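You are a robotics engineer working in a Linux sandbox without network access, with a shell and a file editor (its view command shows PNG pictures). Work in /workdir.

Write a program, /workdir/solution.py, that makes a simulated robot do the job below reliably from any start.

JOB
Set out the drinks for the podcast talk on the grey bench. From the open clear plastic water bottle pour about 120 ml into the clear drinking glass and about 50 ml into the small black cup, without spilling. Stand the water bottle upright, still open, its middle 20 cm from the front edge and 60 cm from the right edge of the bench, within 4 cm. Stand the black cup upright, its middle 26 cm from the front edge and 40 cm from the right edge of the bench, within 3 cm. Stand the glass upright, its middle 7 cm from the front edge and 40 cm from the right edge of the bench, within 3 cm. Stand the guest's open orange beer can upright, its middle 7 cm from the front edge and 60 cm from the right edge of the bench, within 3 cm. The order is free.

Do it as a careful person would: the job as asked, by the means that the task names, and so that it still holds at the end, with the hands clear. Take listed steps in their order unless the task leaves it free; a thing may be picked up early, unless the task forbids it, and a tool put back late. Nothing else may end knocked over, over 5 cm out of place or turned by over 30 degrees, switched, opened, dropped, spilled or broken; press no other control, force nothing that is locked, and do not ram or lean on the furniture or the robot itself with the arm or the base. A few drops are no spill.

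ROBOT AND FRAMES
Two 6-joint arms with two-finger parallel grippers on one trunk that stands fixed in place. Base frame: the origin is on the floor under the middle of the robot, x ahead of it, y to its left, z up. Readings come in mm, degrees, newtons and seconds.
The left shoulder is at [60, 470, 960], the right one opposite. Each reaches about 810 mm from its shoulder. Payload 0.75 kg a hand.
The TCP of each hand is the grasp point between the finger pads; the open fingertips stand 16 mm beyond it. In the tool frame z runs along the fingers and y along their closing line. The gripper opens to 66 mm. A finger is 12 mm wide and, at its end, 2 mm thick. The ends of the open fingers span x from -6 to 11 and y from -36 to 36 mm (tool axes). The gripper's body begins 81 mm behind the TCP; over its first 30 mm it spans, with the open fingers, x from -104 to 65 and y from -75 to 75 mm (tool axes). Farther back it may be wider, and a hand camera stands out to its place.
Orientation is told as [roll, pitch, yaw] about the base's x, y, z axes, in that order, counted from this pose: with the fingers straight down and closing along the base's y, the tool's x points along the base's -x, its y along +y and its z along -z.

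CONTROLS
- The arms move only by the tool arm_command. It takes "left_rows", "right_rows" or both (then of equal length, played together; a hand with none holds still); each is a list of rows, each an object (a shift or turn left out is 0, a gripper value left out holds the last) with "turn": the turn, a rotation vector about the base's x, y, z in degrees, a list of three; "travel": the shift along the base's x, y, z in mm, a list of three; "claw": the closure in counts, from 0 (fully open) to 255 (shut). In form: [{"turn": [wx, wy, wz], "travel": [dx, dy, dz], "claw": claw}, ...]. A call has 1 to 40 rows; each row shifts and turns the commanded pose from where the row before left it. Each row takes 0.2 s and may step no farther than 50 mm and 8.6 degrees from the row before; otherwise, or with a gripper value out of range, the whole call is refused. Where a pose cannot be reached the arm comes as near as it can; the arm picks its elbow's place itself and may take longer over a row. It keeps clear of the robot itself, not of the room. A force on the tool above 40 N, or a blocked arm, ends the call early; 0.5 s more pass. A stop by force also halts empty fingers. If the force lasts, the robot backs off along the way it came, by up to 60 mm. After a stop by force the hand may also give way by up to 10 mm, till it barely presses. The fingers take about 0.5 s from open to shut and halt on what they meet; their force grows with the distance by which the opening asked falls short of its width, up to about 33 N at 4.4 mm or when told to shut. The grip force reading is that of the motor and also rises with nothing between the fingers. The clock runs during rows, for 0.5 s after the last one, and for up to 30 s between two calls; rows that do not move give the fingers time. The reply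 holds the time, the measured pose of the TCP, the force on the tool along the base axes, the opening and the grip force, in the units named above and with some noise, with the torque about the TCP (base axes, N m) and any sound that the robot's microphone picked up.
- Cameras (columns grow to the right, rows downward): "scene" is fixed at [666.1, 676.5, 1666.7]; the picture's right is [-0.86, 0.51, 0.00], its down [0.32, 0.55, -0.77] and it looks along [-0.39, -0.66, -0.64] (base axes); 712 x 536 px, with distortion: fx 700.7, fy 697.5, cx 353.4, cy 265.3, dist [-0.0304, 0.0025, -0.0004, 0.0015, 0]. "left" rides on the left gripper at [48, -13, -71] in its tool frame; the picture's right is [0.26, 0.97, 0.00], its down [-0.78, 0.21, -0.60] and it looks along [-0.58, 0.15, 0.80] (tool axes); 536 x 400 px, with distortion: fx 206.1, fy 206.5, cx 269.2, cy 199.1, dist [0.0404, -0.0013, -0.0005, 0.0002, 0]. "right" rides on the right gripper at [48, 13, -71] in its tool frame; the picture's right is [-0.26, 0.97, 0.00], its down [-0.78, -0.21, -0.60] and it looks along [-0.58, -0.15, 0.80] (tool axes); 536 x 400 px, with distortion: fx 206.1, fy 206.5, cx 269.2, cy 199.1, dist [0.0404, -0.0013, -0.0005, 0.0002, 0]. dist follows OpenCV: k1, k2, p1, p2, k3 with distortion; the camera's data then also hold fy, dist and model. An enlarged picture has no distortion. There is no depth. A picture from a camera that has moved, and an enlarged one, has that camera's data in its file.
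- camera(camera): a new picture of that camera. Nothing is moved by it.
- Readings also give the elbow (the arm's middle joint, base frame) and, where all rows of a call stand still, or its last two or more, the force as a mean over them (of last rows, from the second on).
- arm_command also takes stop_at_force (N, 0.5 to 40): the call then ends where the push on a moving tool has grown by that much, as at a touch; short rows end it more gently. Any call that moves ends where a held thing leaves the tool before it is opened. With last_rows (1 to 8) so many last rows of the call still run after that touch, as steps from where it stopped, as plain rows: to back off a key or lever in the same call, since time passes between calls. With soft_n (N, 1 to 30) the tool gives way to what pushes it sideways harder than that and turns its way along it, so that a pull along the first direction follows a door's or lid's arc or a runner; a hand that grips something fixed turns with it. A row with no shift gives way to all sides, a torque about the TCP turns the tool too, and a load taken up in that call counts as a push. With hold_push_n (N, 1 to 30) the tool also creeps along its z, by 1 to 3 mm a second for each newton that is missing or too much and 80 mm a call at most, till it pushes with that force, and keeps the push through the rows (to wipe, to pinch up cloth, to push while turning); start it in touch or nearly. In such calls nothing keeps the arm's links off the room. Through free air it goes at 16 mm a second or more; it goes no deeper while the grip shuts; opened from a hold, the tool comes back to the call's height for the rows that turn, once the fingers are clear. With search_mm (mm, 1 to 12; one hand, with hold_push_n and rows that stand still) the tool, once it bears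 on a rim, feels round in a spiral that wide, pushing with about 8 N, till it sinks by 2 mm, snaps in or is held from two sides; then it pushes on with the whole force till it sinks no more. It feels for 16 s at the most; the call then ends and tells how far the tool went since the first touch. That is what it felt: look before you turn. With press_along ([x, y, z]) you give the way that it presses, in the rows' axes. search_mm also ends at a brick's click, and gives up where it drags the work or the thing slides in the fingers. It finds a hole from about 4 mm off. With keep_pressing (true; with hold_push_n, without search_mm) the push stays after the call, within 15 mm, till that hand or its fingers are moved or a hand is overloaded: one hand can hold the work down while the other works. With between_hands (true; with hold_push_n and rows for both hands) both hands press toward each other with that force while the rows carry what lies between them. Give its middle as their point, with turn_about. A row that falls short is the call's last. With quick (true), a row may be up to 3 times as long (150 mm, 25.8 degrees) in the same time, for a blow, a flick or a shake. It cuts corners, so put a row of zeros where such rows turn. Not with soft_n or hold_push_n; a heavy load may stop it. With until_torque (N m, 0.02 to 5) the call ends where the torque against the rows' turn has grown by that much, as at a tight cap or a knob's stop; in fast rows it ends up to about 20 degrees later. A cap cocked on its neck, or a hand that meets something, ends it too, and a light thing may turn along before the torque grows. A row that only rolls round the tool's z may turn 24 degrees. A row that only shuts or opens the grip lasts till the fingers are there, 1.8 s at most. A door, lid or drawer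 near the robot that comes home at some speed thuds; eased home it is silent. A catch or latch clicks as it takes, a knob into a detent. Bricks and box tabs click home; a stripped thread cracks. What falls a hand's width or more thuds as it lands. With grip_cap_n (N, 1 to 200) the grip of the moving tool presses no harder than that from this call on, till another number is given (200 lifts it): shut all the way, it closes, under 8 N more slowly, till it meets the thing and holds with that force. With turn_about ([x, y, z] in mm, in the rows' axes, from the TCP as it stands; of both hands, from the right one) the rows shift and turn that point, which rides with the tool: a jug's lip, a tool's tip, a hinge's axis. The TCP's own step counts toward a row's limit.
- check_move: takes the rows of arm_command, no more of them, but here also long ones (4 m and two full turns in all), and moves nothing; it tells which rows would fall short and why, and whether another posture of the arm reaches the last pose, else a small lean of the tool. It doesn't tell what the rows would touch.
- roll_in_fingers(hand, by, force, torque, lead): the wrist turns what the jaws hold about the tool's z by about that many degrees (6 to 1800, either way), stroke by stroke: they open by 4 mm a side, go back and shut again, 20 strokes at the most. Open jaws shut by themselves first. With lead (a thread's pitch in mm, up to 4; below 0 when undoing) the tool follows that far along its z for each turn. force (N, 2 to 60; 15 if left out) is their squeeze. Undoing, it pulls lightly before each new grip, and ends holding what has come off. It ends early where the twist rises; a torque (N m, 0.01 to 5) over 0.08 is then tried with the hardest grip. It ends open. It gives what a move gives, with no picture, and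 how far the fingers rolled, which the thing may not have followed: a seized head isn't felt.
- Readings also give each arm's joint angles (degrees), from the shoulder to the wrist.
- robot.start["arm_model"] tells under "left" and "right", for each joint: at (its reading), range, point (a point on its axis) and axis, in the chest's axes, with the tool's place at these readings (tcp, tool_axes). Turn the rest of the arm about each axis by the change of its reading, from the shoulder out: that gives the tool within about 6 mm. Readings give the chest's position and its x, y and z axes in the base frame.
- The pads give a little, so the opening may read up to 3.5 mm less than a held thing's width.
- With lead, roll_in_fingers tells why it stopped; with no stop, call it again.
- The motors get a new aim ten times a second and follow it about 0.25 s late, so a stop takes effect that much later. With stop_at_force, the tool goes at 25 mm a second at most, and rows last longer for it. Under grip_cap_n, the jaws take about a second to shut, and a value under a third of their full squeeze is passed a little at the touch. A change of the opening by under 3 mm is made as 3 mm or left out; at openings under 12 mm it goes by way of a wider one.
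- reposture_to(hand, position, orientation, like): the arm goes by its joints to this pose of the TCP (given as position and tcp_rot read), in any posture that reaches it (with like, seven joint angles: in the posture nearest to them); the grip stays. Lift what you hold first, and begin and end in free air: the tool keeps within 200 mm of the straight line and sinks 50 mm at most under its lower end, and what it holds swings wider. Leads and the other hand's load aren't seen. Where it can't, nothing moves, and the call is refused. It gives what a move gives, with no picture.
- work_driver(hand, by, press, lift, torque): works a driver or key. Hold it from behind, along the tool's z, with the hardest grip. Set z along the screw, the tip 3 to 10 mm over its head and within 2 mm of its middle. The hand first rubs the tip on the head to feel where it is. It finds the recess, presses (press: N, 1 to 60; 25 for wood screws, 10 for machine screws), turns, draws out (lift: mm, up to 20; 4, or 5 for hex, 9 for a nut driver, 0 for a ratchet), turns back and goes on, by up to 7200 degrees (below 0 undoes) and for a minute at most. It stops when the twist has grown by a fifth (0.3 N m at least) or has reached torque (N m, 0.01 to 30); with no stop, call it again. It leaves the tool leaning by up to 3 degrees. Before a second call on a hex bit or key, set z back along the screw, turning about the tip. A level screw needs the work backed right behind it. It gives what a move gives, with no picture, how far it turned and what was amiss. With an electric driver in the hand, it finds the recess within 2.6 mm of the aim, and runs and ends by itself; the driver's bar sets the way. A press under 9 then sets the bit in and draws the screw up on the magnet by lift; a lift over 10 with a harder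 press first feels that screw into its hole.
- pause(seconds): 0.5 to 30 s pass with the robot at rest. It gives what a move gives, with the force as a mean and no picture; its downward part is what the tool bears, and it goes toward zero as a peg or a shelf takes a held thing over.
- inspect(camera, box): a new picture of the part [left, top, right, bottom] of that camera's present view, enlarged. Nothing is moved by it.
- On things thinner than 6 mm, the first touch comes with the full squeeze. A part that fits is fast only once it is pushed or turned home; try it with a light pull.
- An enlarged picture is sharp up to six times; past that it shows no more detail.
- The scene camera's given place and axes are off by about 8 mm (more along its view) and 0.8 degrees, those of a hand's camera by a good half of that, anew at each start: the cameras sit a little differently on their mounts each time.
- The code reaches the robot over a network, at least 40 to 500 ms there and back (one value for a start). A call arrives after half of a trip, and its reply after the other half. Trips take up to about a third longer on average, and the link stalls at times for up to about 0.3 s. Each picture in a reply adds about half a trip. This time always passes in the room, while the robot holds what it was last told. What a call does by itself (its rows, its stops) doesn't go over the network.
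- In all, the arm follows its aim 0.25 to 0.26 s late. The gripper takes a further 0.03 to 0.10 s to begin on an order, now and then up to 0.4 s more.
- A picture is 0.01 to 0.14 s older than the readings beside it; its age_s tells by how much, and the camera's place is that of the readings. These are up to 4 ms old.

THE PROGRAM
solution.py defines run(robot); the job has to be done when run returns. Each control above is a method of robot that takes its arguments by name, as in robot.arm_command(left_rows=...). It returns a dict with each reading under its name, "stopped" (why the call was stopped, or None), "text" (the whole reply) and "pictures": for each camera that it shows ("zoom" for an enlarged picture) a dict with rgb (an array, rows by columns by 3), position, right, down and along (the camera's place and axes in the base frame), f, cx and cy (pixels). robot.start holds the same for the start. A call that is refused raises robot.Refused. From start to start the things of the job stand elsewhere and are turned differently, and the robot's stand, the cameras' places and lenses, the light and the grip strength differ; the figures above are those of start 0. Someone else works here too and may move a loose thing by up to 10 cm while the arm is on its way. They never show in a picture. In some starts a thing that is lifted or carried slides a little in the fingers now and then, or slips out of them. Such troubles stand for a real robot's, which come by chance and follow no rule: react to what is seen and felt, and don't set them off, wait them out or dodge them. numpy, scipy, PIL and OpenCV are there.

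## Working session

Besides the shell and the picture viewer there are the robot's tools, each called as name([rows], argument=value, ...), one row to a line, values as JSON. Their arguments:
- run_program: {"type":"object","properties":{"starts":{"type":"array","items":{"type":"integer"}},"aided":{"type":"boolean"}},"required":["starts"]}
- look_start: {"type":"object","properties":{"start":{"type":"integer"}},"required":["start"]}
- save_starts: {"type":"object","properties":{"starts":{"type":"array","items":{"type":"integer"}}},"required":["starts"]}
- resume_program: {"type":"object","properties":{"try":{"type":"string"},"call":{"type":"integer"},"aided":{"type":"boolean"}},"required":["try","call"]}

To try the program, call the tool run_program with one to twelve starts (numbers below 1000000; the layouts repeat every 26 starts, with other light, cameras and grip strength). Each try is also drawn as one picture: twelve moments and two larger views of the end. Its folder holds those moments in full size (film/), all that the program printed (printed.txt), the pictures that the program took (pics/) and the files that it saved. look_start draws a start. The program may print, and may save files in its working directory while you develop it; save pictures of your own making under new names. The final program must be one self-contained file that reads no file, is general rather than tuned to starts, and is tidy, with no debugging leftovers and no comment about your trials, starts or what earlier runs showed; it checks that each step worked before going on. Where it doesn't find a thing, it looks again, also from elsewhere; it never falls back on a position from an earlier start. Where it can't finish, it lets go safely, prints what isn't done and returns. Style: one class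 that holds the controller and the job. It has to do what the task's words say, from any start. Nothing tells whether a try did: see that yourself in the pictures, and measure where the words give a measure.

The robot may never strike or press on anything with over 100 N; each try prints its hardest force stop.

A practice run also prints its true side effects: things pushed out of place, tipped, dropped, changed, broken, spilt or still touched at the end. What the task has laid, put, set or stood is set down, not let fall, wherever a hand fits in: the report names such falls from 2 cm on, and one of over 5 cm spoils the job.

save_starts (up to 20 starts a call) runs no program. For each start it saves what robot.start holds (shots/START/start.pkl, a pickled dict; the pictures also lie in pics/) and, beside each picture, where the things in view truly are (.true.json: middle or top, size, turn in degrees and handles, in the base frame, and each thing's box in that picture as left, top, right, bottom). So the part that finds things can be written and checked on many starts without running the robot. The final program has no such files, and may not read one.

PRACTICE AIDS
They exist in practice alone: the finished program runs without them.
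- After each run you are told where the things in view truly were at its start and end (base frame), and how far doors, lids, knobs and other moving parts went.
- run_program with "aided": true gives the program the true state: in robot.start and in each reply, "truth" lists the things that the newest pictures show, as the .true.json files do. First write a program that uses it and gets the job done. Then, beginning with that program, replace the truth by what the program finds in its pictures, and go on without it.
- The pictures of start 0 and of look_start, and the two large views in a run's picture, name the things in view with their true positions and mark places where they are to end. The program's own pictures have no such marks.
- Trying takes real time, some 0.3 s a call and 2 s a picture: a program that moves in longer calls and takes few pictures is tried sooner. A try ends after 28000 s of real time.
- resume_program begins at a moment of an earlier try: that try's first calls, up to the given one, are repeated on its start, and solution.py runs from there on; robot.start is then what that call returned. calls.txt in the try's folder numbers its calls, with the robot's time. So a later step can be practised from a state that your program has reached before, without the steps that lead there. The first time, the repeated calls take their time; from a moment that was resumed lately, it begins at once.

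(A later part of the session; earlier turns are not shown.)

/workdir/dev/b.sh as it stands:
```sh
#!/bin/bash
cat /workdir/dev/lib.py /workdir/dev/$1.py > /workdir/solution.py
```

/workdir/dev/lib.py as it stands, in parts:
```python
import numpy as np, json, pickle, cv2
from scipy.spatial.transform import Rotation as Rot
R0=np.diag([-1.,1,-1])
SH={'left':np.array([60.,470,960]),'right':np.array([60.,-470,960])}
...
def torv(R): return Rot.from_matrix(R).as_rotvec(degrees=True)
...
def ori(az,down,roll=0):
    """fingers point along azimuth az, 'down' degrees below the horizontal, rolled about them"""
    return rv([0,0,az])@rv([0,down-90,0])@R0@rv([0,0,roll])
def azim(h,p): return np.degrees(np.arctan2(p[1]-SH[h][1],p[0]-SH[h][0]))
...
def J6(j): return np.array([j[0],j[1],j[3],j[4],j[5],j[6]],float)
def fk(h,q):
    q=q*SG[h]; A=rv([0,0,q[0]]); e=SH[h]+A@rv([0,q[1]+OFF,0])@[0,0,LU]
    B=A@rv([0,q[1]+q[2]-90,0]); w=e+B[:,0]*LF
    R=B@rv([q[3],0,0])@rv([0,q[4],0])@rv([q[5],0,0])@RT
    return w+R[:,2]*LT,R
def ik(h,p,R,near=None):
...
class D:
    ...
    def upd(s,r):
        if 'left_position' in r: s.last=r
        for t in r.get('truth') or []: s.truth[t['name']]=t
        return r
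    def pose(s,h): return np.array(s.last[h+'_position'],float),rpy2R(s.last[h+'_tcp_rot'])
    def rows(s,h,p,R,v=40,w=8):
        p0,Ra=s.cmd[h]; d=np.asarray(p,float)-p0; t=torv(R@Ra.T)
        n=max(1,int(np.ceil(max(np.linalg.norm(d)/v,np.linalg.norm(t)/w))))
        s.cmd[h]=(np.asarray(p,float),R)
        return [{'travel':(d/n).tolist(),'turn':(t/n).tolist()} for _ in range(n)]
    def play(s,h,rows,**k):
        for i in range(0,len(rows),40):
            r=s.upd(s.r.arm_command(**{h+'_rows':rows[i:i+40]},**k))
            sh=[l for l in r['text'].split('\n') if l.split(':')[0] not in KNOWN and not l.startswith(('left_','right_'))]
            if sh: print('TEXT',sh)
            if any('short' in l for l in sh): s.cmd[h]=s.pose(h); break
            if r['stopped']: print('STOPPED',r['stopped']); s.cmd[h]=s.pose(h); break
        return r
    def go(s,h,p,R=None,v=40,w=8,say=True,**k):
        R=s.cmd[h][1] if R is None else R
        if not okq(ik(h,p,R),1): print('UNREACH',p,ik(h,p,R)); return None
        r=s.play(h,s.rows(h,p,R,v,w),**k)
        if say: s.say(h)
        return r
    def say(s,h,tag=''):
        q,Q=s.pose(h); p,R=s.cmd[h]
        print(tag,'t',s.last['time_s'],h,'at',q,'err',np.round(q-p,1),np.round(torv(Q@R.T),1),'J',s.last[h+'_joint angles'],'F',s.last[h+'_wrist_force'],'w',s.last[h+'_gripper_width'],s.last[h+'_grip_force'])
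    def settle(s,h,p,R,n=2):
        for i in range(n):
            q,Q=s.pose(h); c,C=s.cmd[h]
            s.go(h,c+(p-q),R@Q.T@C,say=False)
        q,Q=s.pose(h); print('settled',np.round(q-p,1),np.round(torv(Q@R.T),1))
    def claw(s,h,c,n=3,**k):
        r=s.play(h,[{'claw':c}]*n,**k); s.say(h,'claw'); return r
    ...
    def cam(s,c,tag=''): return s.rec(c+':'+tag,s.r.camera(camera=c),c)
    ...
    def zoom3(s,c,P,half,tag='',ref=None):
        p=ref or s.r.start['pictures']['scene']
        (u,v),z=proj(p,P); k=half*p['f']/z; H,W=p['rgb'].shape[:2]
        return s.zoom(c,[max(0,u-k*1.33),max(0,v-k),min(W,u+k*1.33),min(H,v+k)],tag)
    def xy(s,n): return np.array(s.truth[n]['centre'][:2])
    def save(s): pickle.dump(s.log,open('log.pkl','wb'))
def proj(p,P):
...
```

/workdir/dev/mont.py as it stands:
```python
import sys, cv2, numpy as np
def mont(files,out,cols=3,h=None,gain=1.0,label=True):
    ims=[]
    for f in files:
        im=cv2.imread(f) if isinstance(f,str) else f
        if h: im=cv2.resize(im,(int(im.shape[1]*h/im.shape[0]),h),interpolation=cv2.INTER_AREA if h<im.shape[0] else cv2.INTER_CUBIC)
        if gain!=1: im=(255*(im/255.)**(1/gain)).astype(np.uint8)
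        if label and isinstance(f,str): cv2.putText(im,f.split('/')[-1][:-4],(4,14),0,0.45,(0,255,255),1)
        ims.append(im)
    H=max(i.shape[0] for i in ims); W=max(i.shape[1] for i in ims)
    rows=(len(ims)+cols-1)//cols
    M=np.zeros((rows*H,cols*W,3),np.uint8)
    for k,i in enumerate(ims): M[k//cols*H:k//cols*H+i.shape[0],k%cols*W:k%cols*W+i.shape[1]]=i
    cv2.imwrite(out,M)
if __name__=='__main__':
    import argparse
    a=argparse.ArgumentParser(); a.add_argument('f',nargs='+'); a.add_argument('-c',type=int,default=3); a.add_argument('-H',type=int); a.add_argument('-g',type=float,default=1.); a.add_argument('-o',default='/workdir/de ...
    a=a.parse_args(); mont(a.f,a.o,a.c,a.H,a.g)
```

```bash
cd /workdir; time python3 dev/ba.py runs/005_start4
```

```text
pts 187 obs 863 median res px 0.26374777150847367
scene:                       11 [ 1.   2.6 -1.5] [ 0.52 -0.03  0.32]
right:start                  17 [2.  2.2 4.4] [ 0.92  0.38 -0.22]
right:0 350 1200 85 0        0 [0. 0. 0.] [0. 0. 0.]
right:25 350 1200 85 0       20 [ 0.6 -4.6 -5.9] [-0.03 -0.17  0.49]
right:50 350 1200 85 0       17 [4.8 0.8 6. ] [0.84 0.4  0.27]
right:50 420 1200 80 0       15 [4.1 0.6 2.7] [0.56 0.02 0.32]
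right:50 420 1200 80 -40     6 [-15.1  -3.2 -17.4] [ 1.82 -2.44 -0.11]
right:50 420 1200 80 40      20 [4.7 5.2 3.2] [ 0.27  0.17 -0.28]
right:35 420 1200 80 0       23 [ 1.6 -1.1 -3.4] [ 0.22 -0.04  0.07]
right:35 560 1200 55 0       19 [ 3.4 -3.6 -2.2] [-0.34  0.02  0.03]
right:50 500 1200 45 0       26 [4.6 2.2 3.9] [ 0.04 -0.7   0.22]
right:30 500 1150 60 0       33 [-0.5 -1.7 -1.6] [-0.69 -0.15  0.36]
right:20 420 1120 75 0       12 [-0.8 -0.7 -1.2] [-0.76  0.63  0.38]
right:30 400 1150 45 0       26 [ 0.7 -3.   4.3] [-0.8  -0.16  0.66]
right:30 450 1120 30 0       24 [-3.9 -0.4  4.5] [-1.17 -0.39  0.43]
right:30 450 1150 30 80      19 [-5.7  9.5  2.9] [-1.87 -0.22 -0.74]
right:30 450 1150 30 -80     9 [-1.9  2.1  5.7] [-1.21 -0.09  0.47]
right:25 350 1200 85 0       14 [ 1.3 -4.3 -6. ] [-0.04 -0.2   0.51]
left:start                   8 [-2.8 -9.9 -1. ] [-1.74  0.68 -1.04]
left:0 350 1200 85 0         1 [-0.4 -1.2 -0.2] [-0.51  0.52 -1.72]
left:-25 350 1200 85 0       30 [-3.3  0.2 -1.3] [-0.88  0.45 -1.6 ]
left:-50 350 1200 85 0       16 [-3.1  0.2  3.3] [-0.72  0.57 -1.29]
left:-50 420 1200 80 0       25 [ 0.6  2.  -0.1] [-0.69 -0.02 -1.58]
left:-50 420 1200 80 -40     20 [-1.9  1.4  0.8] [-0.4   0.26 -1.45]
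left:-50 420 1200 80 40      23 [ 2.4 -1.3  2.5] [-0.21 -0.07 -1.34]
left:-35 420 1200 80 0       26 [-1.4  1.8 -1.7] [-0.77  0.09 -1.39]
left:-35 560 1200 55 0       24 [3.5 2.3 4.2] [ 0.62 -0.16 -0.98]
left:-50 500 1200 45 0       18 [ 5.4 -1.9  3.4] [ 0.32 -0.8  -0.81]
left:-30 500 1170 60 0       45 [1.  0.7 0.6] [ 0.31 -0.25 -1.15]
left:-20 420 1170 75 0       18 [-3.1  4.4  1.4] [-1.02  0.42 -1.69]
left:-30 400 1170 45 0       29 [-0.5 -3.6 -4.8] [ 0.68 -1.14 -0.69]
left:-30 450 1170 30 0       29 [ 1.6 -4.  -1.1] [ 1.31 -1.37 -0.04]
left:-30 450 1170 30 80      41 [4.2 2.3 1.1] [ 1.38 -1.2   0.06]
left:-30 450 1170 30 -80     34 [-2.9 -2.8 -1. ] [ 1.58 -0.71  0.21]
left:-25 350 1200 85 0       30 [-2.9  0.3 -0.7] [-0.86  0.51 -1.67]
real	0m7.653s
user	0m9.630s
sys	0m0.378s
```

```bash
cd /workdir
python3 - <<'E'
s=open('dev/lib.py').read()
s=s.replace("import numpy as np, json, pickle, cv2\n","import numpy as np, json, pickle, cv2, builtins\n_LOG=[]\ndef lp(*a): _LOG.append(' '.join(str(x) for x in a))\n")
s=s.replace("        print(tag,'t',","        lp(tag,'t',").replace("print('settled'","lp('settled'")
s=s.replace("    def save(s): pickle.dump(s.log,open('log.pkl','wb'))","    def save(s): pickle.dump(s.log,open('log.pkl','wb')); open('log.txt','w').write('\\n'.join(_LOG)+'\\n')\n    def tr(s,n,tag=''):\n        t=s.truth[n]; lp(tag,n,t['centre'],'tilt',t['tilt'],'yaw',t['yaw'],t['foot_top_z'])")
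open('dev/lib.py','w').write(s)
E
cat > dev/e3.py <<'E'
def run(robot):
    d=D(robot); h='right'; B='water bottle'
    b=d.xy(B); az=azim(h,b); u=np.array([np.cos(np.radians(az)),np.sin(np.radians(az)),0])
    R=ori(az,15); P=np.r_[b,915]
    d.go(h,P-u*250+[0,0,260],ori(az,45))
    p=P-u*100+[0,0,165]; d.go(h,p,R); d.settle(h,p,R); d.cam(h)
    p=P+[0,0,170]; d.go(h,d.cmd[h][0]+p-d.pose(h)[0],v=15); d.settle(h,p,R); d.cam(h); d.zoom3('scene',P+[0,0,120],130); d.tr(B)
    for z in (150,135,120,105,90):
        p=P+[0,0,z]; d.go(h,d.cmd[h][0]+p-d.pose(h)[0],v=4); d.cam(h); d.tr(B)
    d.zoom3('scene',P+[0,0,120],130)
    d.claw(h,255,5); d.cam(h); d.tr(B)
    d.go(h,d.cmd[h][0]+[0,0,40],v=8); d.cam(h); d.zoom3('scene',P+[0,0,140],130);d.tr(B)
    d.save()
E
dev/b.sh e3
```

```text
(no output)
```

run_program(starts=[10], aided=true)

```text
start 10: the program ran to its end; ended at 25 s after 26 calls; force stops 0; side effects: water bottle is still touched; picture: runs/006_start10/film.png
truly, at the start (base frame, mm): water bottle middle [552.0, 12.0, 1021.0], turned 144.0 degrees; glass middle [598.0, -145.0, 961.0], turned 144.0 degrees; mixing cup middle [410.0, -163.0, 940.0], turned -173.0 degrees; open beer can middle [364.0, 99.0, 972.0], turned 64.0 degrees; face towel middle [521.0, -426.0, 918.0], its own corners [[366.0, -267.0, 918.0], [363.0, -570.0, 921.0], [667.0, -578.0, 918.0], [669.0, -276.0, 918.0]], 100% lying open; green spray bottle trigger middle [678.0, 524.0, 1105.0], turned to -0.0 degrees (shut 0.0, open 20.0); green spray bottle middle [647.0, 513.0, 1032.0], turned -160.0 degrees; hair dryer middle [667.0, 318.0, 942.0], turned -90.0 degrees
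truly, at the end (base frame, mm): water bottle middle [558.0, 7.0, 1023.0], turned 144.0 degrees; glass middle [598.0, -145.0, 961.0], turned 144.0 degrees; mixing cup middle [410.0, -163.0, 940.0], turned -173.0 degrees; work bench top [660.0, 300.0, 915.0], turned -90.0 degrees; open beer can middle [364.0, 99.0, 972.0], turned 64.0 degrees; lid middle [550.0, 130.0, 921.0], turned -90.0 degrees; UV steriliser door middle [741.0, 15.0, 1046.0], turned to -0.0 degrees (shut 0.0, open 88.0); UV steriliser power key middle [748.0, -105.0, 943.0], slid to -0.0 (shut 0.0, open 2.0); hair dryer switch middle [662.0, 278.0, 968.0], slid to 0.0 (shut 0.0, open 12.0); hair dryer middle [667.0, 318.0, 942.0], turned -90.0 degrees; UV steriliser middle [860.0, 15.0, 1015.0], turned -90.0 degrees; green spray bottle trigger middle [678.0, 524.0, 1105.0], turned to -0.0 degrees (shut 0.0, open 20.0); stock cabinet top drawer middle [541.0, -295.0, 765.0], slid to 0.0 (shut 0.0, open 430.0); green spray bottle middle [647.0, 513.0, 1032.0], turned -160.0 degrees; face towel middle [521.0, -426.0, 918.0], its own corners [[366.0, -267.0, 918.0], [363.0, -570.0, 921.0], [667.0, -578.0, 918.0], [669.0, -276.0, 918.0]], 100% lying open; towel warmer door middle [742.0, -395.0, 1062.0], turned to -0.0 degrees (shut 0.0, open 88.0)
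truly, parts that move: green spray bottle trigger turns from 0 (shut) to 20 (open) degrees: -0 at the start, -0 to -0 on the way, -0 at the end; UV steriliser door turns from 0 (shut) to 88 (open) degrees: -0 at the start, -0 to -0 on the way, -0 at the end; UV steriliser power key slides from 0 (shut) to 2 (open) mm: -0 at the start, -0 to -0 on the way, -0 at the end; towel warmer door turns from 0 (shut) to 88 (open) degrees: -0 at the start, -0 to -0 on the way, -0 at the end; stock cabinet top drawer slides from 0 (shut) to 430 (open) mm: 0 at the start, 0 to 0 on the way, 0 at the end; hair dryer switch slides from 0 (shut) to 12 (open) mm: 0 at the start, 0 to 0 on the way, 0 at the end
```

```bash
cd /workdir; cut -c1-170 runs/006_start10/log.txt; python3 dev/mont.py $(ls runs/006_start10/pics/*right.png | sed -n '2p;3p;6p;8p;9p;10p') $(ls runs/006_start10/pics/*zoom.png) -c 3 -g 1.2 -H 400
```

```text
 t 2.3 right at [ 371.9 -167.4 1170.4] err [-1.5 -4.4 -4.6] [-0.5  0.8 -0.4] J [44.1, -11.3, 0.0, 92.1, 0.2, 55.1, 0.0] F [-9.0, -8.9, -8.5] w 66.0 0.0
 t 4.0 right at [ 478.1  -61.5 1074.5] err [-2.5 -3.5 -5.5] [-0.6  0.6 -0.2] J [44.4, 10.9, 0.0, 101.6, 1.3, -6.6, -1.3] F [-8.3, -9.4, -0.5] w 66.0 0.1
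settled [ 0.8  0.4 -2.1] [-0.  -0.  -0.2]
 t 8.3 right at [ 552.7   12.1 1086.3] err [-1.8 -1.7 -9.1] [-0.3  0.4  0.1] J [44.4, 29.8, 0.0, 70.3, -2.0, 4.6, 2.0] F [-15.5, -17.1, -3.8] w 66.0 0.0
settled [0.7 1.3 1. ] [ 0.1 -0.1 -0. ]
 water bottle [552.0, 12.0, 1021.0] tilt 0 yaw 144.0 [915.0, 1128.0]
 t 12.7 right at [ 551.3   12.3 1069.5] err [-0.4  0.1 -2.2] [ 0.1 -0.  -0.1] J [44.5, 30.4, 0.0, 72.9, 1.9, 1.3, -1.7] F [1.3, 1.5, 6.3] w 66.0 0.0
 water bottle [552.0, 12.0, 1021.0] tilt 0 yaw 144.0 [915.0, 1128.0]
 t 14.7 right at [ 550.3   13.  1054.6] err [-2.1  1.1  2.4] [ 0.6 -0.3  0. ] J [44.6, 31.2, 0.0, 74.8, -2.0, -2.0, 2.4] F [1.9, 3.7, 7.4] w 66.0 0.1
 water bottle [552.0, 12.0, 1022.0] tilt 0 yaw 144.0 [915.0, 1128.0]
 t 16.7 right at [ 549.9   12.6 1032.4] err [-4.2  1.7 -0.2] [ 0.3 -0.1  0.2] J [44.5, 32.4, 0.0, 76.9, -4.2, -5.0, 4.4] F [3.5, 3.4, 7.1] w 66.0 0.1
 water bottle [553.0, 11.0, 1022.0] tilt 1 yaw 144.0 [915.0, 1129.0]
 t 18.4 right at [ 552.3   13.1 1020.2] err [-3.9  2.8  0. ] [ 0.3 -0.1  0.3] J [44.3, 33.6, 0.0, 77.3, -4.8, -6.6, 5.0] F [2.0, 4.7, 7.2] w 66.0 0.0
 water bottle [554.0, 10.0, 1022.0] tilt 2 yaw 144.0 [915.0, 1130.0]
 t 20.2 right at [ 551.4   11.7 1006.7] err [-4.5  2.5  1.7] [ 0.5 -0.3  0.2] J [44.3, 34.4, 0.0, 78.8, -3.7, -9.1, 3.9] F [2.8, 3.6, 6.8] w 66.0 0.2
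 water bottle [555.0, 9.0, 1022.0] tilt 2 yaw 144.0 [914.0, 1130.0]
claw t 22.6 right at [ 551.1   11.7 1004.4] err [-4.8  2.5 -0.6] [ 0.2 -0.6  0.7] J [44.2, 34.6, 0.0, 79.0, -5.6, -9.5, 5.1] F [2.7, 5.1, 7.4] w 58.9 28.9
 water bottle [556.0, 7.0, 1022.0] tilt 3 yaw 145.0 [914.0, 1131.0]
 t 24.6 right at [ 552.7   11.3 1005. ] err [ -3.2   2.1 -40. ] [-2.3  2.1  0.1] J [44.2, 34.4, 0.0, 76.7, -6.1, -3.4, 5.9] F [-1.2, -0.2, -9.4] w 58.9 28.2
 water bottle [558.0, 7.0, 1023.0] tilt 3 yaw 145.0 [914.0, 1131.0]
```

View /workdir/dev/m.png

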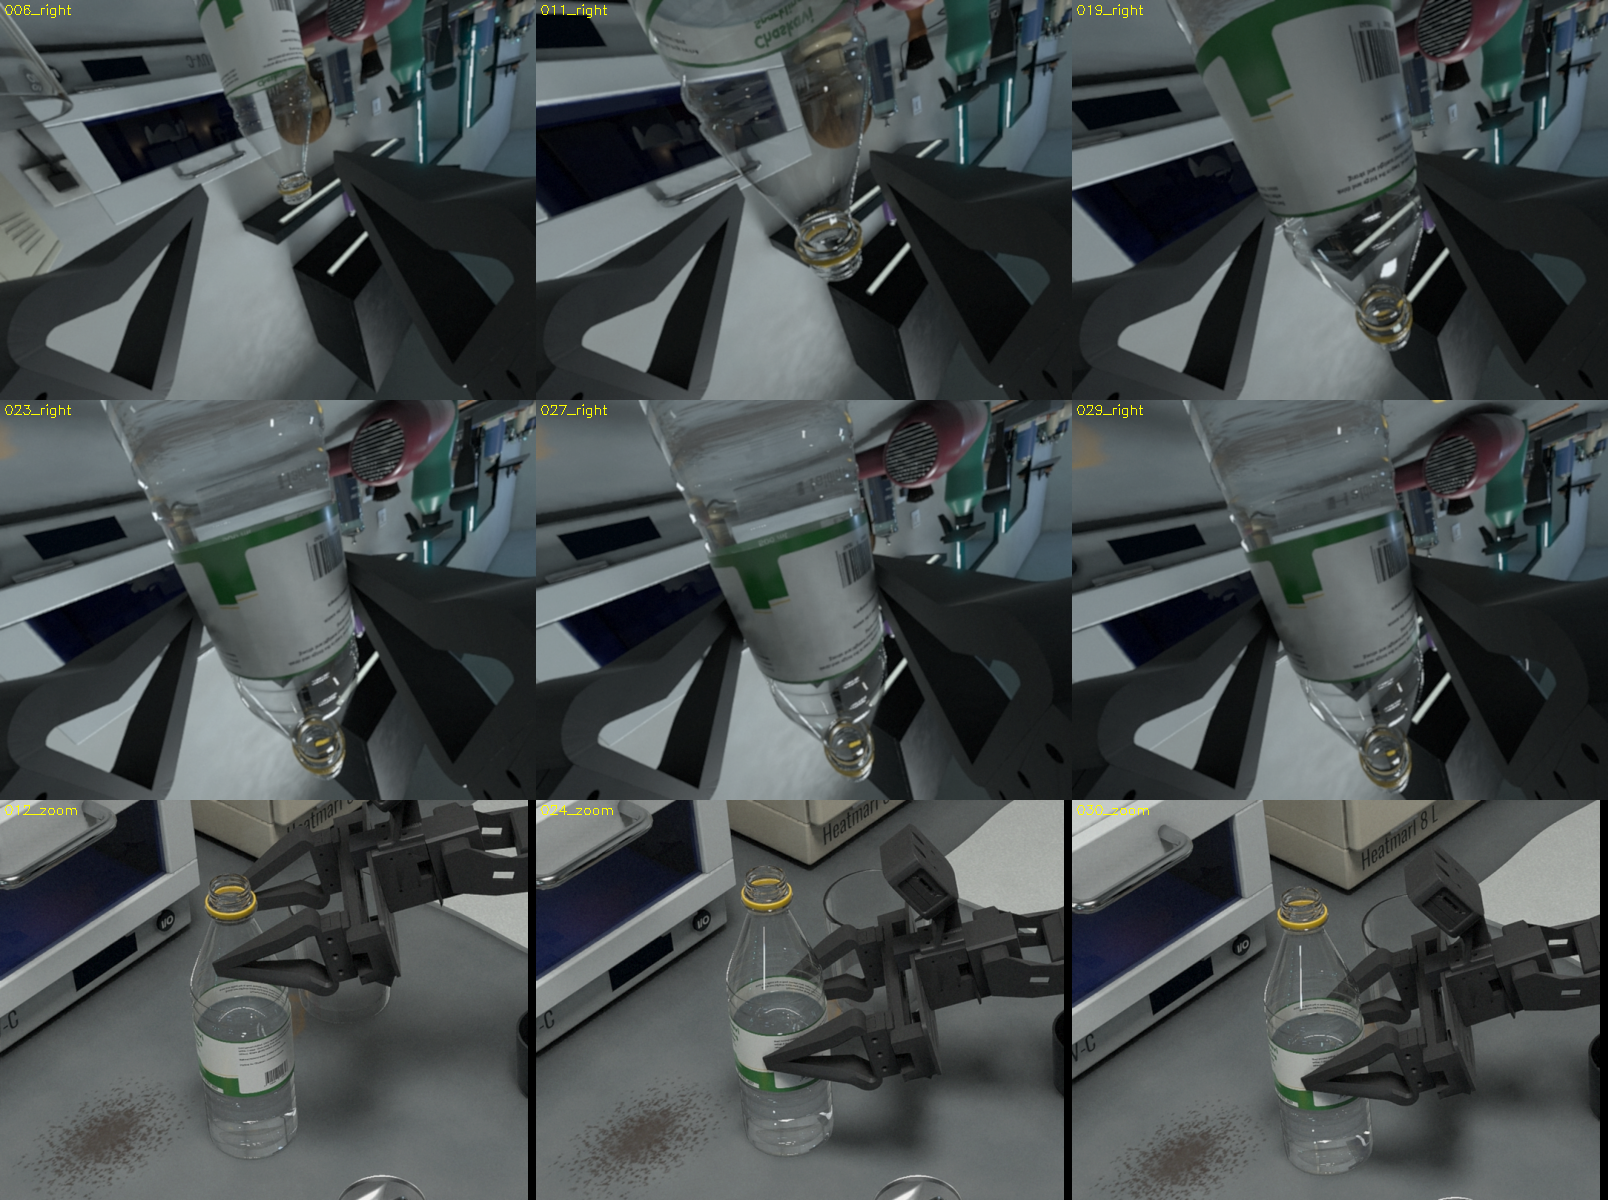

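```bash
cd /workdir; python3 - <<'E'
s=open('dev/lib.py').read()
s=s.replace("        lp(tag,'t',s.last['time_s'],h,'at',q,'err',np.round(q-p,1),np.round(torv(Q@R.T),1),'J',s.last[h+'_joint angles'],'F',s.last[h+'_wrist_force'],","        j=s.q(h); jc=ik(h,p,R,j)\n        lp(tag,'t',s.last['time_s'],h[0],q,'err',np.round(q-p,1),'J',j,'dJ',np.round(jc-j,1) if jc is not None else None,")
s=s.replace("    def rows(s,","    def q(s,h): return J6(s.last[h+'_joint angles'])\n    def goj(s,h,q,**k): return s.go(h,*fk(h,q),**k)\n    def rows(s,")
s=s.replace("R0=np.diag","np.set_printoptions(suppress=True,linewidth=200)\nR0=np.diag",1)
open('dev/lib.py','w').write(s)
E
cat > dev/e4.py <<'E'
def run(robot):
    d=D(robot); h='right'
    for q0 in ([20,20,85,0,-20,0],[20,-5,70,0,95,0]):
        q0=np.array(q0,float)
        if q0[4]<0: d.go(h,[400,-380,1200],ori(20,40))
        d.goj(h,q0)
        for k in range(2): d.upd(robot.pause(seconds=2)); d.say(h,'pause')
        v=np.array([1,-1,-1,1,1,1.])
        for a in [1,2,3,4,5,6,5,4,3,2,1,0,-1,-2,-1,0,1,2]:
            d.goj(h,q0+v*a*.7,say=False); d.say(h,f'a{a}')
        d.upd(robot.pause(seconds=4)); d.say(h,'pause')
    d.save()
E
dev/b.sh e4
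```

```text
(no output)
```

run_program(starts=[10])

```text
start 10: the program ran to its end; ended at 61 s after 45 calls; force stops 0; side effects: none; picture: runs/007_start10/film.png
truly, at the start (base frame, mm): water bottle middle [552.0, 12.0, 1021.0], turned 144.0 degrees; glass middle [598.0, -145.0, 961.0], turned 144.0 degrees; mixing cup middle [410.0, -163.0, 940.0], turned -173.0 degrees; open beer can middle [364.0, 99.0, 972.0], turned 64.0 degrees; face towel middle [521.0, -426.0, 918.0], its own corners [[366.0, -267.0, 918.0], [363.0, -570.0, 921.0], [667.0, -578.0, 918.0], [669.0, -276.0, 918.0]], 100% lying open; green spray bottle trigger middle [678.0, 524.0, 1105.0], turned to -0.0 degrees (shut 0.0, open 20.0); green spray bottle middle [647.0, 513.0, 1032.0], turned -160.0 degrees; hair dryer middle [667.0, 318.0, 942.0], turned -90.0 degrees
truly, at the end (base frame, mm): water bottle middle [552.0, 12.0, 1021.0], turned 144.0 degrees; glass middle [598.0, -145.0, 961.0], turned 144.0 degrees; mixing cup middle [410.0, -163.0, 940.0], turned -173.0 degrees; work bench top [660.0, 300.0, 915.0], turned -90.0 degrees; open beer can middle [364.0, 99.0, 972.0], turned 64.0 degrees; face towel middle [521.0, -426.0, 918.0], its own corners [[366.0, -267.0, 918.0], [363.0, -570.0, 921.0], [667.0, -578.0, 918.0], [669.0, -276.0, 918.0]], 100% lying open; towel warmer door middle [742.0, -395.0, 1062.0], turned to -0.0 degrees (shut 0.0, open 88.0); green spray bottle trigger middle [678.0, 524.0, 1105.0], turned to -0.0 degrees (shut 0.0, open 20.0); green spray bottle middle [647.0, 513.0, 1032.0], turned -160.0 degrees; hair dryer middle [667.0, 318.0, 942.0], turned -90.0 degrees
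truly, parts that move: green spray bottle trigger turns from 0 (shut) to 20 (open) degrees: -0 at the start, -0 to -0 on the way, -0 at the end; towel warmer door turns from 0 (shut) to 88 (open) degrees: -0 at the start, -0 to -0 on the way, -0 at the end; UV steriliser power key slides from 0 (shut) to 2 (open) mm: -0 at the start, -0 to -0 on the way, -0 at the end; towel warmer power key slides from 0 (shut) to 2 (open) mm: -0 at the start, -0 to -0 on the way, -0 at the end; UV steriliser door turns from 0 (shut) to 88 (open) degrees: -0 at the start, -0 to -0 on the way, -0 at the end; stock cabinet top drawer slides from 0 (shut) to 430 (open) mm: 0 at the start, 0 to 0 on the way, 0 at the end
re; short by 33.0 mm and 6.0 degrees)"]
TEXT ["right hand out of reach, approached as far as the arm can: row 1 (row 1: the arm can't take that pose from this posture; short by 31.0 mm and 6.0 degrees)"]
TEXT ["right hand out of reach, approached as far as the arm can: row 1 (row 1: the arm can't take that pose from this posture; short by 30.0 mm and 6.0 degrees)"]
TEXT ["right hand out of reach, approached as far as the arm can: row 1 (row 1: the arm can't take that pose from this posture; short by 29.0 mm and 5.0 degrees)"]
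TEXT ["right hand out of reach, approached as far as the arm can: row 1 (row 1: the arm can't take that pose from this posture; short by 29.0 mm and 5.0 degrees)"]
TEXT ["right hand out of reach, approached as far as the arm can: row 1 (row 1: the arm can't take that pose from this posture; short by 29.0 mm and 5.0 degrees)"]
TEXT ["right hand out of reach, approached as far as the arm can: row 1 (row 1: the arm can't take that pose from this posture; short by 30.0 mm and 5.0 degrees)"]
TEXT ["right hand out of reach, approached as far as the arm can: row 1 (row 1: the arm can't take that pose from this posture; short by 32.0 mm and 4.0 degrees)"]
TEXT ["right hand out of reach, approached as far as the arm can: row 1 (row 1: the arm can't take that pose from this posture; short by 29.0 mm and 5.0 degrees)"]
TEXT ["right hand out of reach, approached as far as the arm can: row 1 (row 1: the arm can't take that pose from this posture; short by 27.0 mm and 5.0 degrees)"]
TEXT ["right hand out of reach, approached as far as the arm can: row 1 (row 1: the arm can't take that pose from this posture; short by 26.0 mm and 5.0 degrees)"]
TEXT ["right hand out of reach, approached as far as the arm can: row 1 (row 1: the arm can't take that pose from this posture; short by 26.0 mm and 5.0 degrees)"]
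TEXT ["right hand out of reach, approached as far as the arm can: row 1 (row 1: the arm can't take that pose from this posture; short by 23.0 mm and 7.0 degrees)"]
TEXT ["right hand out of reach, approached as far as the arm can: row 1 (row 1: the arm can't take that pose from this posture; short by 24.0 mm and 7.0 degrees)"]
TEXT ["right hand out of reach, approached as far as the arm can: row 1 (row 1: the arm can't take that pose from this posture; short by 25.0 mm and 7.0 degrees)"]
TEXT ["right hand out of reach, approached as far as the arm can: row 1 (row 1: the arm can't take that pose from this posture; short by 26.0 mm and 7.0 degrees)"]
```

```bash
cd /workdir; head -3 runs/007_start10/printed.txt; cut -c1-150 runs/007_start10/log.txt | head -28
```

```text
TEXT ["right hand out of reach, approached as far as the arm can: row 6 (row 6: the arm can't take that pose from this posture; short by 33.0 mm and 5.0 degrees)"]
TEXT ["right hand out of reach, approached as far as the arm can: row 1 (row 1: the arm can't take that pose from this posture; short by 33.0 mm and 6.0 degrees)"]
TEXT ["right hand out of reach, approached as far as the arm can: row 1 (row 1: the arm can't take that pose from this posture; short by 33.0 mm and 6.0 degrees)"]
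 t 2.0 r [ 403.6 -381.2 1194.9] err [ 3.6 -1.2 -5.1] J [ 10.6 -27.4 103.3   8.4  56.1 -10.7] dJ [ 0.3 -1.   0.4  0.1 -0.7 -0.1] w 66.0 0.0
 t 4.3 r [ 569.3 -296.5 1169.4] err [0. 0. 0.] J [ 18.2  -2.4 102.1  33.6   3.1 -34. ] dJ [-0.   0.  -0.   0.4 -0.1 -0.3] w 66.0 0.1
pause t 7.0 r [ 569.5 -296.2 1170.3] err [0.2 0.3 0.9] J [ 18.2  -2.3 101.9  33.8   3.1 -34. ] dJ [-0.  -0.1  0.2  0.2 -0.1 -0.3] w 66.0 0.0
pause t 9.7 r [ 569.8 -296.1 1170.8] err [0.5 0.4 1.4] J [ 18.2  -2.3 101.8  33.8   3.  -34. ] dJ [-0.  -0.1  0.3  0.2  0.  -0.3] w 66.0 0.1
a1 t 10.6 r [ 572.  -295.7 1170. ] err [0. 0. 0.] J [ 18.3  -1.9 101.8  39.3   2.1 -39.7] dJ [-0.   0.   0.1  2.9 -0.1 -2.8] w 66.0 0.0
a2 t 11.5 r [ 574.1 -293.7 1168.9] err [0. 0. 0.] J [ 18.5  -1.4 101.5  41.5   1.7 -41.5] dJ [ 0.   0.   0.  -0.4 -0.1  0.5] w 66.0 0.0
a3 t 12.4 r [ 576.6 -291.9 1170.1] err [0. 0. 0.] J [ 18.7  -0.9 101.   44.3   1.1 -44.1] dJ [ 0.   0.   0.1  3.8 -0.  -3.8] w 66.0 0.1
a4 t 13.3 r [ 578.1 -290.8 1171.5] err [0. 0. 0.] J [ 18.8  -0.6 100.6  45.8   1.1 -45.4] dJ [-0.   0.  -0.   5.8  0.  -5.8] w 66.0 0.0
a5 t 14.5 r [ 580.4 -288.9 1174.5] err [0. 0. 0.] J [ 18.9  -0.2  99.8  50.2   1.2 -49.9] dJ [-0.   0.  -0.   1.1 -0.1 -1.1] w 66.0 0.0
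a6 t 15.4 r [ 581.  -288.1 1174. ] err [0. 0. 0.] J [ 19.    0.   99.6  50.8   1.  -50.4] dJ [-0.  -0.   0.1  8.8 -0.1 -8.8] w 66.0 0.0
a5 t 16.2 r [ 581.9 -287.8 1175.4] err [0. 0. 0.] J [ 19.    0.1  99.3  51.3   1.  -51. ] dJ [-0.   0.   0.1  1.7 -0.  -1.6] w 66.0 0.1
a4 t 17.1 r [ 583.4 -286.2 1175.9] err [0. 0. 0.] J [ 19.1   0.5  98.9  52.5   1.  -52.1] dJ [-0.  -0.   0.1  9.1 -0.1 -9.1] w 66.0 0.1
a3 t 18.0 r [ 584.4 -285.6 1177.2] err [0. 0. 0.] J [ 19.1   0.7  98.6  54.1   1.  -53.3] dJ [-0.1 -0.1  0.   8.8  0.1 -8.8] w 66.0 0.0
a2 t 19.0 r [ 585.3 -284.8 1177.3] err [0. 0. 0.] J [ 19.1   0.9  98.3  54.6   1.  -53.6] dJ [ 0.  -0.1  0.1  4.8  0.  -4.9] w 66.0 0.0
a1 t 19.9 r [ 586.2 -284.3 1177.7] err [0. 0. 0.] J [ 19.1   1.1  98.1  54.8   1.  -53.9] dJ [ 0.  -0.1  0.1  6.  -0.  -6. ] w 66.0 0.0
a0 t 20.9 r [ 587.9 -283.6 1177.6] err [0. 0. 0.] J [ 19.2   1.4  97.7  55.    1.  -54.1] dJ [-0.  -0.   0.1  2.3 -0.  -2.2] w 66.0 0.1
a-1 t 21.9 r [ 588.8 -283.  1177.8] err [0. 0. 0.] J [ 19.2   1.5  97.5  55.    1.  -54.1] dJ [-0.   0.   0.   5.2 -0.1 -5.2] w 66.0 0.0
a-2 t 22.9 r [ 590.  -282.7 1177.9] err [0. 0. 0.] J [ 19.2   1.8  97.2  55.5   1.  -54.6] dJ [-0.  -0.   0.1  2.4 -0.  -2.3] w 66.0 0.1
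a-1 t 23.9 r [ 591.8 -281.8 1177.8] err [0. 0. 0.] J [ 19.2   2.2  96.9  57.6   0.8 -57.1] dJ [ 0.1 -0.1  0.   2.5 -0.2 -2.4] w 66.0 0.1
a0 t 24.9 r [ 592.7 -281.2 1178.4] err [0. 0. 0.] J [ 19.2   2.4  96.5  60.6   0.9 -60.1] dJ [ 0.  -0.1  0.2  8.6 -0.  -8.6] w 66.0 0.1
a1 t 25.8 r [ 593.6 -280.8 1178.4] err [0. 0. 0.] J [ 19.2   2.5  96.4  62.1   1.  -61.6] dJ [ 0.  -0.   0.   4.5 -0.1 -4.4] w 66.0 0.0
a2 t 26.7 r [ 595.  -280.  1179.1] err [0. 0. 0.] J [ 19.2   2.8  96.   65.1   1.  -64.7] dJ [ 0.  -0.   0.   1.2 -0.  -1.1] w 66.0 0.0
pause t 31.4 r [ 595.7 -280.  1180.3] err [0.7 0.  1.2] J [ 19.2   2.9  95.8  65.5   1.1 -65. ] dJ [ 0.  -0.1  0.2  0.8 -0.1 -0.8] w 66.0 0.1
 t 32.3 r [ 595.8 -279.9 1180.3] err [0. 0. 0.] J [ 19.2   2.9  95.7  66.6   1.1 -66.1] dJ [ 0.  -0.   0.1  5.2 -0.1 -5.1] w 66.0 0.1
pause t 35.0 r [ 595.8 -280.  1179.9] err [ 0.  -0.1 -0.4] J [ 19.2   2.9  95.8  67.2   1.1 -66.8] dJ [ 0.  -0.  -0.   4.6 -0.1 -4.4] w 66.0 0.1
pause t 37.6 r [ 595.6 -279.8 1179.5] err [-0.2  0.1 -0.8] J [ 19.2   2.9  95.8  67.7   1.1 -67.2] dJ [ 0.  -0.  -0.   4.1 -0.1 -4. ] w 66.0 0.1
a1 t 38.6 r [ 595.6 -279.8 1179.2] err [0. 0. 0.] J [ 19.2   2.9  95.8  67.1   1.1 -67.1] dJ [-0.  -0.   0.1  6.1 -0.  -6. ] w 66.0 0.0
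a2 t 39.5 r [ 595.6 -280.4 1178.7] err [0. 0. 0.] J [ 19.1   2.9  95.9  66.7   1.2 -66.7] dJ [ 0.  -0.   0.1  4.5 -0.  -4.5] w 66.0 0.2
```

```bash
cd /workdir
python3 - <<'E'
s=open('dev/lib.py').read()
s=s.replace("    def rows(s,","""    def repo(s,h,q):
        p,R=fk(h,q); a=Rot.from_matrix(R@R0).as_euler('xyz',degrees=True)
        r=s.upd(s.r.reposture_to(hand=h,position=p.tolist(),orientation=a.tolist(),like=[q[0],q[1],0,*q[2:]])); s.cmd[h]=(p,R); s.say(h,'repo')
    def rows(s,""")
s=s.replace("if sh: print('TEXT',sh)","if sh: lp('TEXT',sh)").replace("print('STOPPED'","lp('STOPPED'").replace("print('UNREACH'","lp('UNREACH'")
open('dev/lib.py','w').write(s)
E
cat > dev/e4.py <<'E'
def run(robot):
    d=D(robot); h='right'
    for q0 in ([20,20,75,70,35,-70],[20,-5,70,0,95,0]):
        q0=np.array(q0,float)
        d.repo(h,q0)
        for k in range(2): d.upd(robot.pause(seconds=2)); d.say(h,'pause')
        v=np.array([1,-1,-1,1,1,1.])
        for a in [1,2,3,4,5,6,5,4,3,2,1,0,-1,-2,-1,0,1,2]:
            d.goj(h,q0+v*a*.7,say=False); d.say(h,f'a{a}')
        d.upd(robot.pause(seconds=4)); d.say(h,'pause')
        d.upd(robot.pause(seconds=10)); d.say(h,'pause')
    d.save()
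E
dev/b.sh e4
```

```text
(no output)
```

run_program(starts=[10], aided=true)

```text
start 10: the program ran to its end; ended at 79 s after 46 calls; force stops 0; side effects: none; picture: runs/008_start10/film.png
truly, at the start (base frame, mm): water bottle middle [552.0, 12.0, 1021.0], turned 144.0 degrees; glass middle [598.0, -145.0, 961.0], turned 144.0 degrees; mixing cup middle [410.0, -163.0, 940.0], turned -173.0 degrees; open beer can middle [364.0, 99.0, 972.0], turned 64.0 degrees; face towel middle [521.0, -426.0, 918.0], its own corners [[366.0, -267.0, 918.0], [363.0, -570.0, 921.0], [667.0, -578.0, 918.0], [669.0, -276.0, 918.0]], 100% lying open; green spray bottle trigger middle [678.0, 524.0, 1105.0], turned to -0.0 degrees (shut 0.0, open 20.0); green spray bottle middle [647.0, 513.0, 1032.0], turned -160.0 degrees; hair dryer middle [667.0, 318.0, 942.0], turned -90.0 degrees
truly, at the end (base frame, mm): water bottle middle [552.0, 12.0, 1021.0], turned 144.0 degrees; glass middle [598.0, -145.0, 961.0], turned 144.0 degrees; mixing cup middle [410.0, -163.0, 940.0], turned -173.0 degrees; open beer can middle [364.0, 99.0, 972.0], turned 64.0 degrees; face towel middle [521.0, -426.0, 918.0], its own corners [[366.0, -267.0, 918.0], [363.0, -570.0, 921.0], [667.0, -578.0, 918.0], [669.0, -276.0, 918.0]], 100% lying open; towel warmer door middle [742.0, -395.0, 1062.0], turned to -0.0 degrees (shut 0.0, open 88.0); green spray bottle trigger middle [678.0, 524.0, 1105.0], turned to -0.0 degrees (shut 0.0, open 20.0); green spray bottle middle [647.0, 513.0, 1032.0], turned -160.0 degrees; hair dryer middle [667.0, 318.0, 942.0], turned -90.0 degrees
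truly, parts that move: green spray bottle trigger turns from 0 (shut) to 20 (open) degrees: -0 at the start, -0 to -0 on the way, -0 at the end; UV steriliser door turns from 0 (shut) to 88 (open) degrees: -0 at the start, -0 to -0 on the way, -0 at the end; UV steriliser power key slides from 0 (shut) to 2 (open) mm: -0 at the start, -0 to -0 on the way, -0 at the end; towel warmer door turns from 0 (shut) to 88 (open) degrees: -0 at the start, -0 to -0 on the way, -0 at the end; stock cabinet top drawer slides from 0 (shut) to 430 (open) mm: 0 at the start, 0 to 0 on the way, 0 at the end; towel warmer power key slides from 0 (shut) to 2 (open) mm: -0 at the start, -0 to -0 on the way, -0 at the end
```

```bash
cd /workdir; sed 's/ w 6.*//' $(ls -d runs/* | tail -1)/log.txt
```

```text
repo t 2.3 r [ 602.2 -159.2 1131.5] err [ -0.9  -1.4 -10.6] J [ 19.9  20.1  75.9  69.   35.1 -69.3] dJ [ 0.1 -0.1 -0.9  1.  -0.1 -0.7]
pause t 5.0 r [ 603.  -158.1 1131.6] err [ -0.1  -0.3 -10.5] J [ 20.   20.4  75.7  69.5  35.  -69.6] dJ [ 0.  -0.4 -0.7  0.5  0.  -0.4]
pause t 7.7 r [ 603.3 -157.9 1132.1] err [  0.2  -0.1 -10. ] J [ 20.   20.4  75.6  69.5  35.  -69.6] dJ [ 0.  -0.4 -0.6  0.5  0.  -0.4]
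a1 t 8.6 r [ 599.1 -150.6 1136.3] err [  3.3  -0.6 -19.7] J [ 20.6  20.4  75.   69.7  35.6 -68.8] dJ [ 0.1 -1.1 -0.7  1.   0.1 -0.5]
a2 t 9.4 r [ 594.  -142.8 1142.2] err [  5.9  -0.4 -27.7] J [ 21.2  20.4  74.5  70.8  36.4 -68.6] dJ [ 0.2 -1.8 -0.9  0.6  0.  -0. ]
a3 t 10.3 r [ 588.8 -134.5 1148.1] err [  8.9   0.7 -35.6] J [ 21.9  20.4  73.9  71.4  36.9 -67.8] dJ [ 0.2 -2.5 -1.   0.7  0.2 -0.1]
a4 t 11.2 r [ 580.3 -126.7 1162.3] err [  8.9   1.5 -35.3] J [ 22.6  19.6  73.4  72.7  37.7 -67.5] dJ [ 0.2 -2.4 -1.2  0.1  0.1  0.3]
a5 t 12.1 r [ 572.2 -119.9 1176.6] err [  9.8   1.7 -34.8] J [ 23.3  19.   72.6  73.3  38.4 -66.7] dJ [ 0.2 -2.5 -1.1  0.2  0.1  0.2]
a6 t 13.0 r [ 564.1 -112.5 1190.7] err [ 11.1   2.8 -34.4] J [ 24.   18.4  71.5  73.3  39.2 -65.3] dJ [ 0.2 -2.6 -0.7  0.9 -0.  -0.5]
a5 t 13.9 r [ 567.6 -117.4 1191.3] err [  5.2   4.2 -20.1] J [ 23.6  18.3  71.5  73.2  38.9 -66. ] dJ [-0.1 -1.8  0.   0.3 -0.4 -0.5]
a4 t 14.8 r [ 573.7 -124.7 1185.5] err [  2.3   3.5 -12.1] J [ 23.   18.3  72.1  72.6  38.1 -67.1] dJ [-0.2 -1.1  0.1  0.2 -0.3 -0.1]
a3 t 15.7 r [ 579.2 -132.3 1180.2] err [-0.7  2.9 -3.5] J [ 22.3  18.3  72.7  71.8  37.5 -67.5] dJ [-0.2 -0.4  0.2  0.3 -0.4 -0.4]
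a2 t 16.6 r [ 587.  -140.1 1166.5] err [-1.1  2.3 -3.4] J [ 21.6  18.8  73.7  71.6  36.7 -68.7] dJ [-0.2 -0.2 -0.1 -0.2 -0.3  0.1]
a1 t 17.5 r [ 594.9 -148.3 1153.7] err [-0.9  1.7 -2.3] J [ 20.8  19.5  74.3  70.9  36.  -69.5] dJ [-0.1 -0.2  0.  -0.2 -0.3  0.2]
a0 t 18.4 r [ 601.8 -156.2 1140.1] err [-1.3  1.6 -2. ] J [ 20.1  20.1  75.1  69.7  35.2 -69.8] dJ [-0.1 -0.1 -0.1  0.3 -0.2 -0.2]
a-1 t 19.3 r [ 608.8 -163.5 1125.7] err [-1.1  2.4 -2.5] J [ 19.4  21.   75.5  69.   34.9 -70.6] dJ [-0.1 -0.3  0.2  0.3 -0.6 -0.1]
a-2 t 20.2 r [ 614.5 -172.1 1112.2] err [-1.8  2.1 -2.1] J [ 18.8  21.4  76.6  68.6  33.7 -71.6] dJ [-0.2 -0.  -0.2  0.  -0.1  0.2]
a-1 t 21.1 r [ 611.7 -167.  1112.4] err [  1.8  -1.1 -15.8] J [ 19.3  21.4  76.7  69.1  33.8 -71. ] dJ [ 0.  -0.7 -1.   0.2  0.5  0.3]
a0 t 22.2 r [ 606.8 -158.3 1119.4] err [  3.7  -0.5 -22.7] J [ 19.9  21.4  75.8  69.4  34.8 -69.6] dJ [ 0.1 -1.4 -0.8  0.6  0.2 -0.4]
a1 t 23.2 r [ 600.9 -148.3 1126.7] err [  5.1   1.7 -29.3] J [ 20.7  21.4  74.8  69.7  35.9 -68.6] dJ [ 0.  -2.1 -0.5  1.  -0.2 -0.7]
a2 t 24.1 r [ 596.3 -141.3 1133.8] err [  8.2   1.1 -36.1] J [ 21.3  21.2  74.4  70.6  36.2 -68.3] dJ [ 0.1 -2.6 -0.8  0.8  0.2 -0.3]
pause t 28.8 r [ 595.6 -141.1 1137.8] err [  7.5   1.3 -32.1] J [ 21.3  21.   74.2  70.6  36.3 -68.3] dJ [ 0.1 -2.4 -0.6  0.8  0.1 -0.3]
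pause t 39.5 r [ 594.7 -140.5 1142.9] err [  6.6   1.9 -27. ] J [ 21.4  20.7  74.   70.7  36.3 -68.2] dJ [-0.  -2.1 -0.4  0.7  0.1 -0.4]
repo t 41.8 r [ 417.8 -338.5 1186.6] err [  6.8   3.8 -16.6] J [20.2 -3.1 70.7  0.  94.8 -0.5] dJ [-0.2 -1.9 -0.7 -0.   0.2  0.5]
pause t 44.4 r [ 417.6 -339.2 1187.9] err [  6.6   3.1 -15.3] J [20.1 -3.2 70.6 -0.1 94.9 -0.5] dJ [-0.1 -1.8 -0.6  0.1  0.1  0.5]
pause t 47.1 r [ 417.2 -339.4 1188.6] err [  6.2   2.9 -14.6] J [20.1 -3.2 70.5 -0.1 94.9 -0.5] dJ [-0.1 -1.8 -0.5  0.1  0.1  0.5]
a1 t 48.1 r [ 410.7 -336.3 1194.7] err [  6.5   1.  -16.4] J [20.7 -4.  70.2  0.4 95.6  0.4] dJ [ 0.  -1.7 -0.9  0.3  0.1  0.3]
a2 t 49.2 r [ 404.  -330.9 1203. ] err [  6.8   1.7 -15.8] J [21.3 -4.5 69.2  1.3 96.7  1.2] dJ [ 0.1 -1.9 -0.6  0.1 -0.3  0.2]
a3 t 50.1 r [ 397.3 -327.7 1210.7] err [  7.3   0.5 -15.8] J [21.8 -5.5 68.9  2.  96.9  1.6] dJ [ 0.3 -1.6 -1.   0.1  0.2  0.5]
a4 t 51.0 r [ 389.7 -322.8 1218.5] err [  7.2   1.1 -15.7] J [22.7 -6.1 68.1  2.5 97.8  2.6] dJ [ 0.1 -1.7 -0.9  0.3 -0.   0.2]
a5 t 51.9 r [ 382.6 -318.4 1225.9] err [  7.8   1.6 -15.8] J [23.4 -6.8 67.3  3.2 98.5  3.2] dJ [ 0.1 -1.7 -0.8  0.3 -0.   0.3]
a6 t 52.9 r [ 374.2 -315.1 1233.8] err [  7.3   1.1 -15.3] J [23.8 -7.9 67.1  4.3 98.9  3.8] dJ [ 0.4 -1.3 -1.3 -0.1  0.3  0.4]
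a5 t 53.8 r [ 376.1 -318.7 1235. ] err [ 1.3  1.3 -6.7] J [23.5 -7.9 66.9  3.8 98.7  3.6] dJ [ 0.  -0.6 -0.4 -0.3 -0.2 -0.1]
a4 t 54.7 r [ 380.9 -323.1 1234.3] err [-1.6  0.8  0.1] J [22.9 -7.9 67.2  3.  98.   3.1] dJ [-0.1  0.1  0.  -0.2 -0.2 -0.3]
a3 t 55.6 r [ 388.2 -328.1 1227.9] err [-1.8  0.1  1.4] J [22.1 -7.2 67.7  2.4 97.5  2.2] dJ [ 0.   0.1  0.2 -0.3 -0.4 -0.1]
a2 t 56.5 r [ 395.9 -332.  1219.5] err [-1.3  0.6  0.7] J [21.6 -6.4 68.4  1.4 96.7  1.7] dJ [-0.2  0.   0.2  0.  -0.3 -0.3]
a1 t 57.4 r [ 402.8 -336.6 1212. ] err [-1.4  0.7  0.9] J [20.7 -5.6 68.9  1.1 96.3  0.6] dJ [ 0.  -0.1  0.4 -0.4 -0.6  0.1]
a0 t 58.3 r [ 409.5 -341.8 1203.8] err [-1.5  0.5  0.6] J [20.1 -5.2 70.1  0.1 95.1  0.1] dJ [-0.1  0.2 -0.1 -0.1 -0.1 -0.1]
a-1 t 59.2 r [ 415.9 -346.3 1196.2] err [-1.6  1.1  0.9] J [19.5 -4.2 70.4 -0.6 94.9 -0.5] dJ [-0.2 -0.1  0.3 -0.1 -0.6 -0.2]
a-2 t 60.3 r [ 422.5 -351.5 1187.6] err [-1.2  1.2  0.3] J [18.8 -3.7 71.5 -1.3 93.7 -1.4] dJ [-0.2  0.1 -0.1 -0.1 -0.1  0. ]
a-1 t 61.2 r [ 420.1 -348.7 1185.7] err [ 2.6 -1.3 -9.6] J [19.1 -3.5 71.4 -0.9 94.3 -0.8] dJ [ 0.2 -0.8 -0.7  0.2 -0.   0.1]
a0 t 62.1 r [ 416.6 -341.9 1188. ] err [  5.6   0.4 -15.2] J [19.7 -3.5 71.   0.1 94.8 -0.3] dJ [ 0.3 -1.5 -1.  -0.1  0.2  0.3]
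a1 t 63.0 r [ 410.8 -336.3 1194. ] err [  6.6   1.  -17.1] J [20.5 -4.  70.3  0.7 95.6  0.3] dJ [ 0.2 -1.7 -1.  -0.   0.1  0.4]
a2 t 63.9 r [ 404.3 -331.7 1201.9] err [  7.1   0.9 -16.9] J [21.3 -4.5 69.3  1.1 96.5  1.2] dJ [ 0.1 -1.9 -0.7  0.3 -0.1  0.2]
pause t 68.6 r [ 403.9 -331.8 1204. ] err [  6.7   0.8 -14.8] J [21.3 -4.6 69.2  1.1 96.6  1.3] dJ [ 0.1 -1.8 -0.6  0.3 -0.2  0.1]
pause t 79.2 r [ 403.  -331.3 1206.5] err [  5.8   1.3 -12.3] J [21.4 -4.9 69.   1.1 96.6  1.3] dJ [-0.  -1.5 -0.4  0.3 -0.2  0.1]
```

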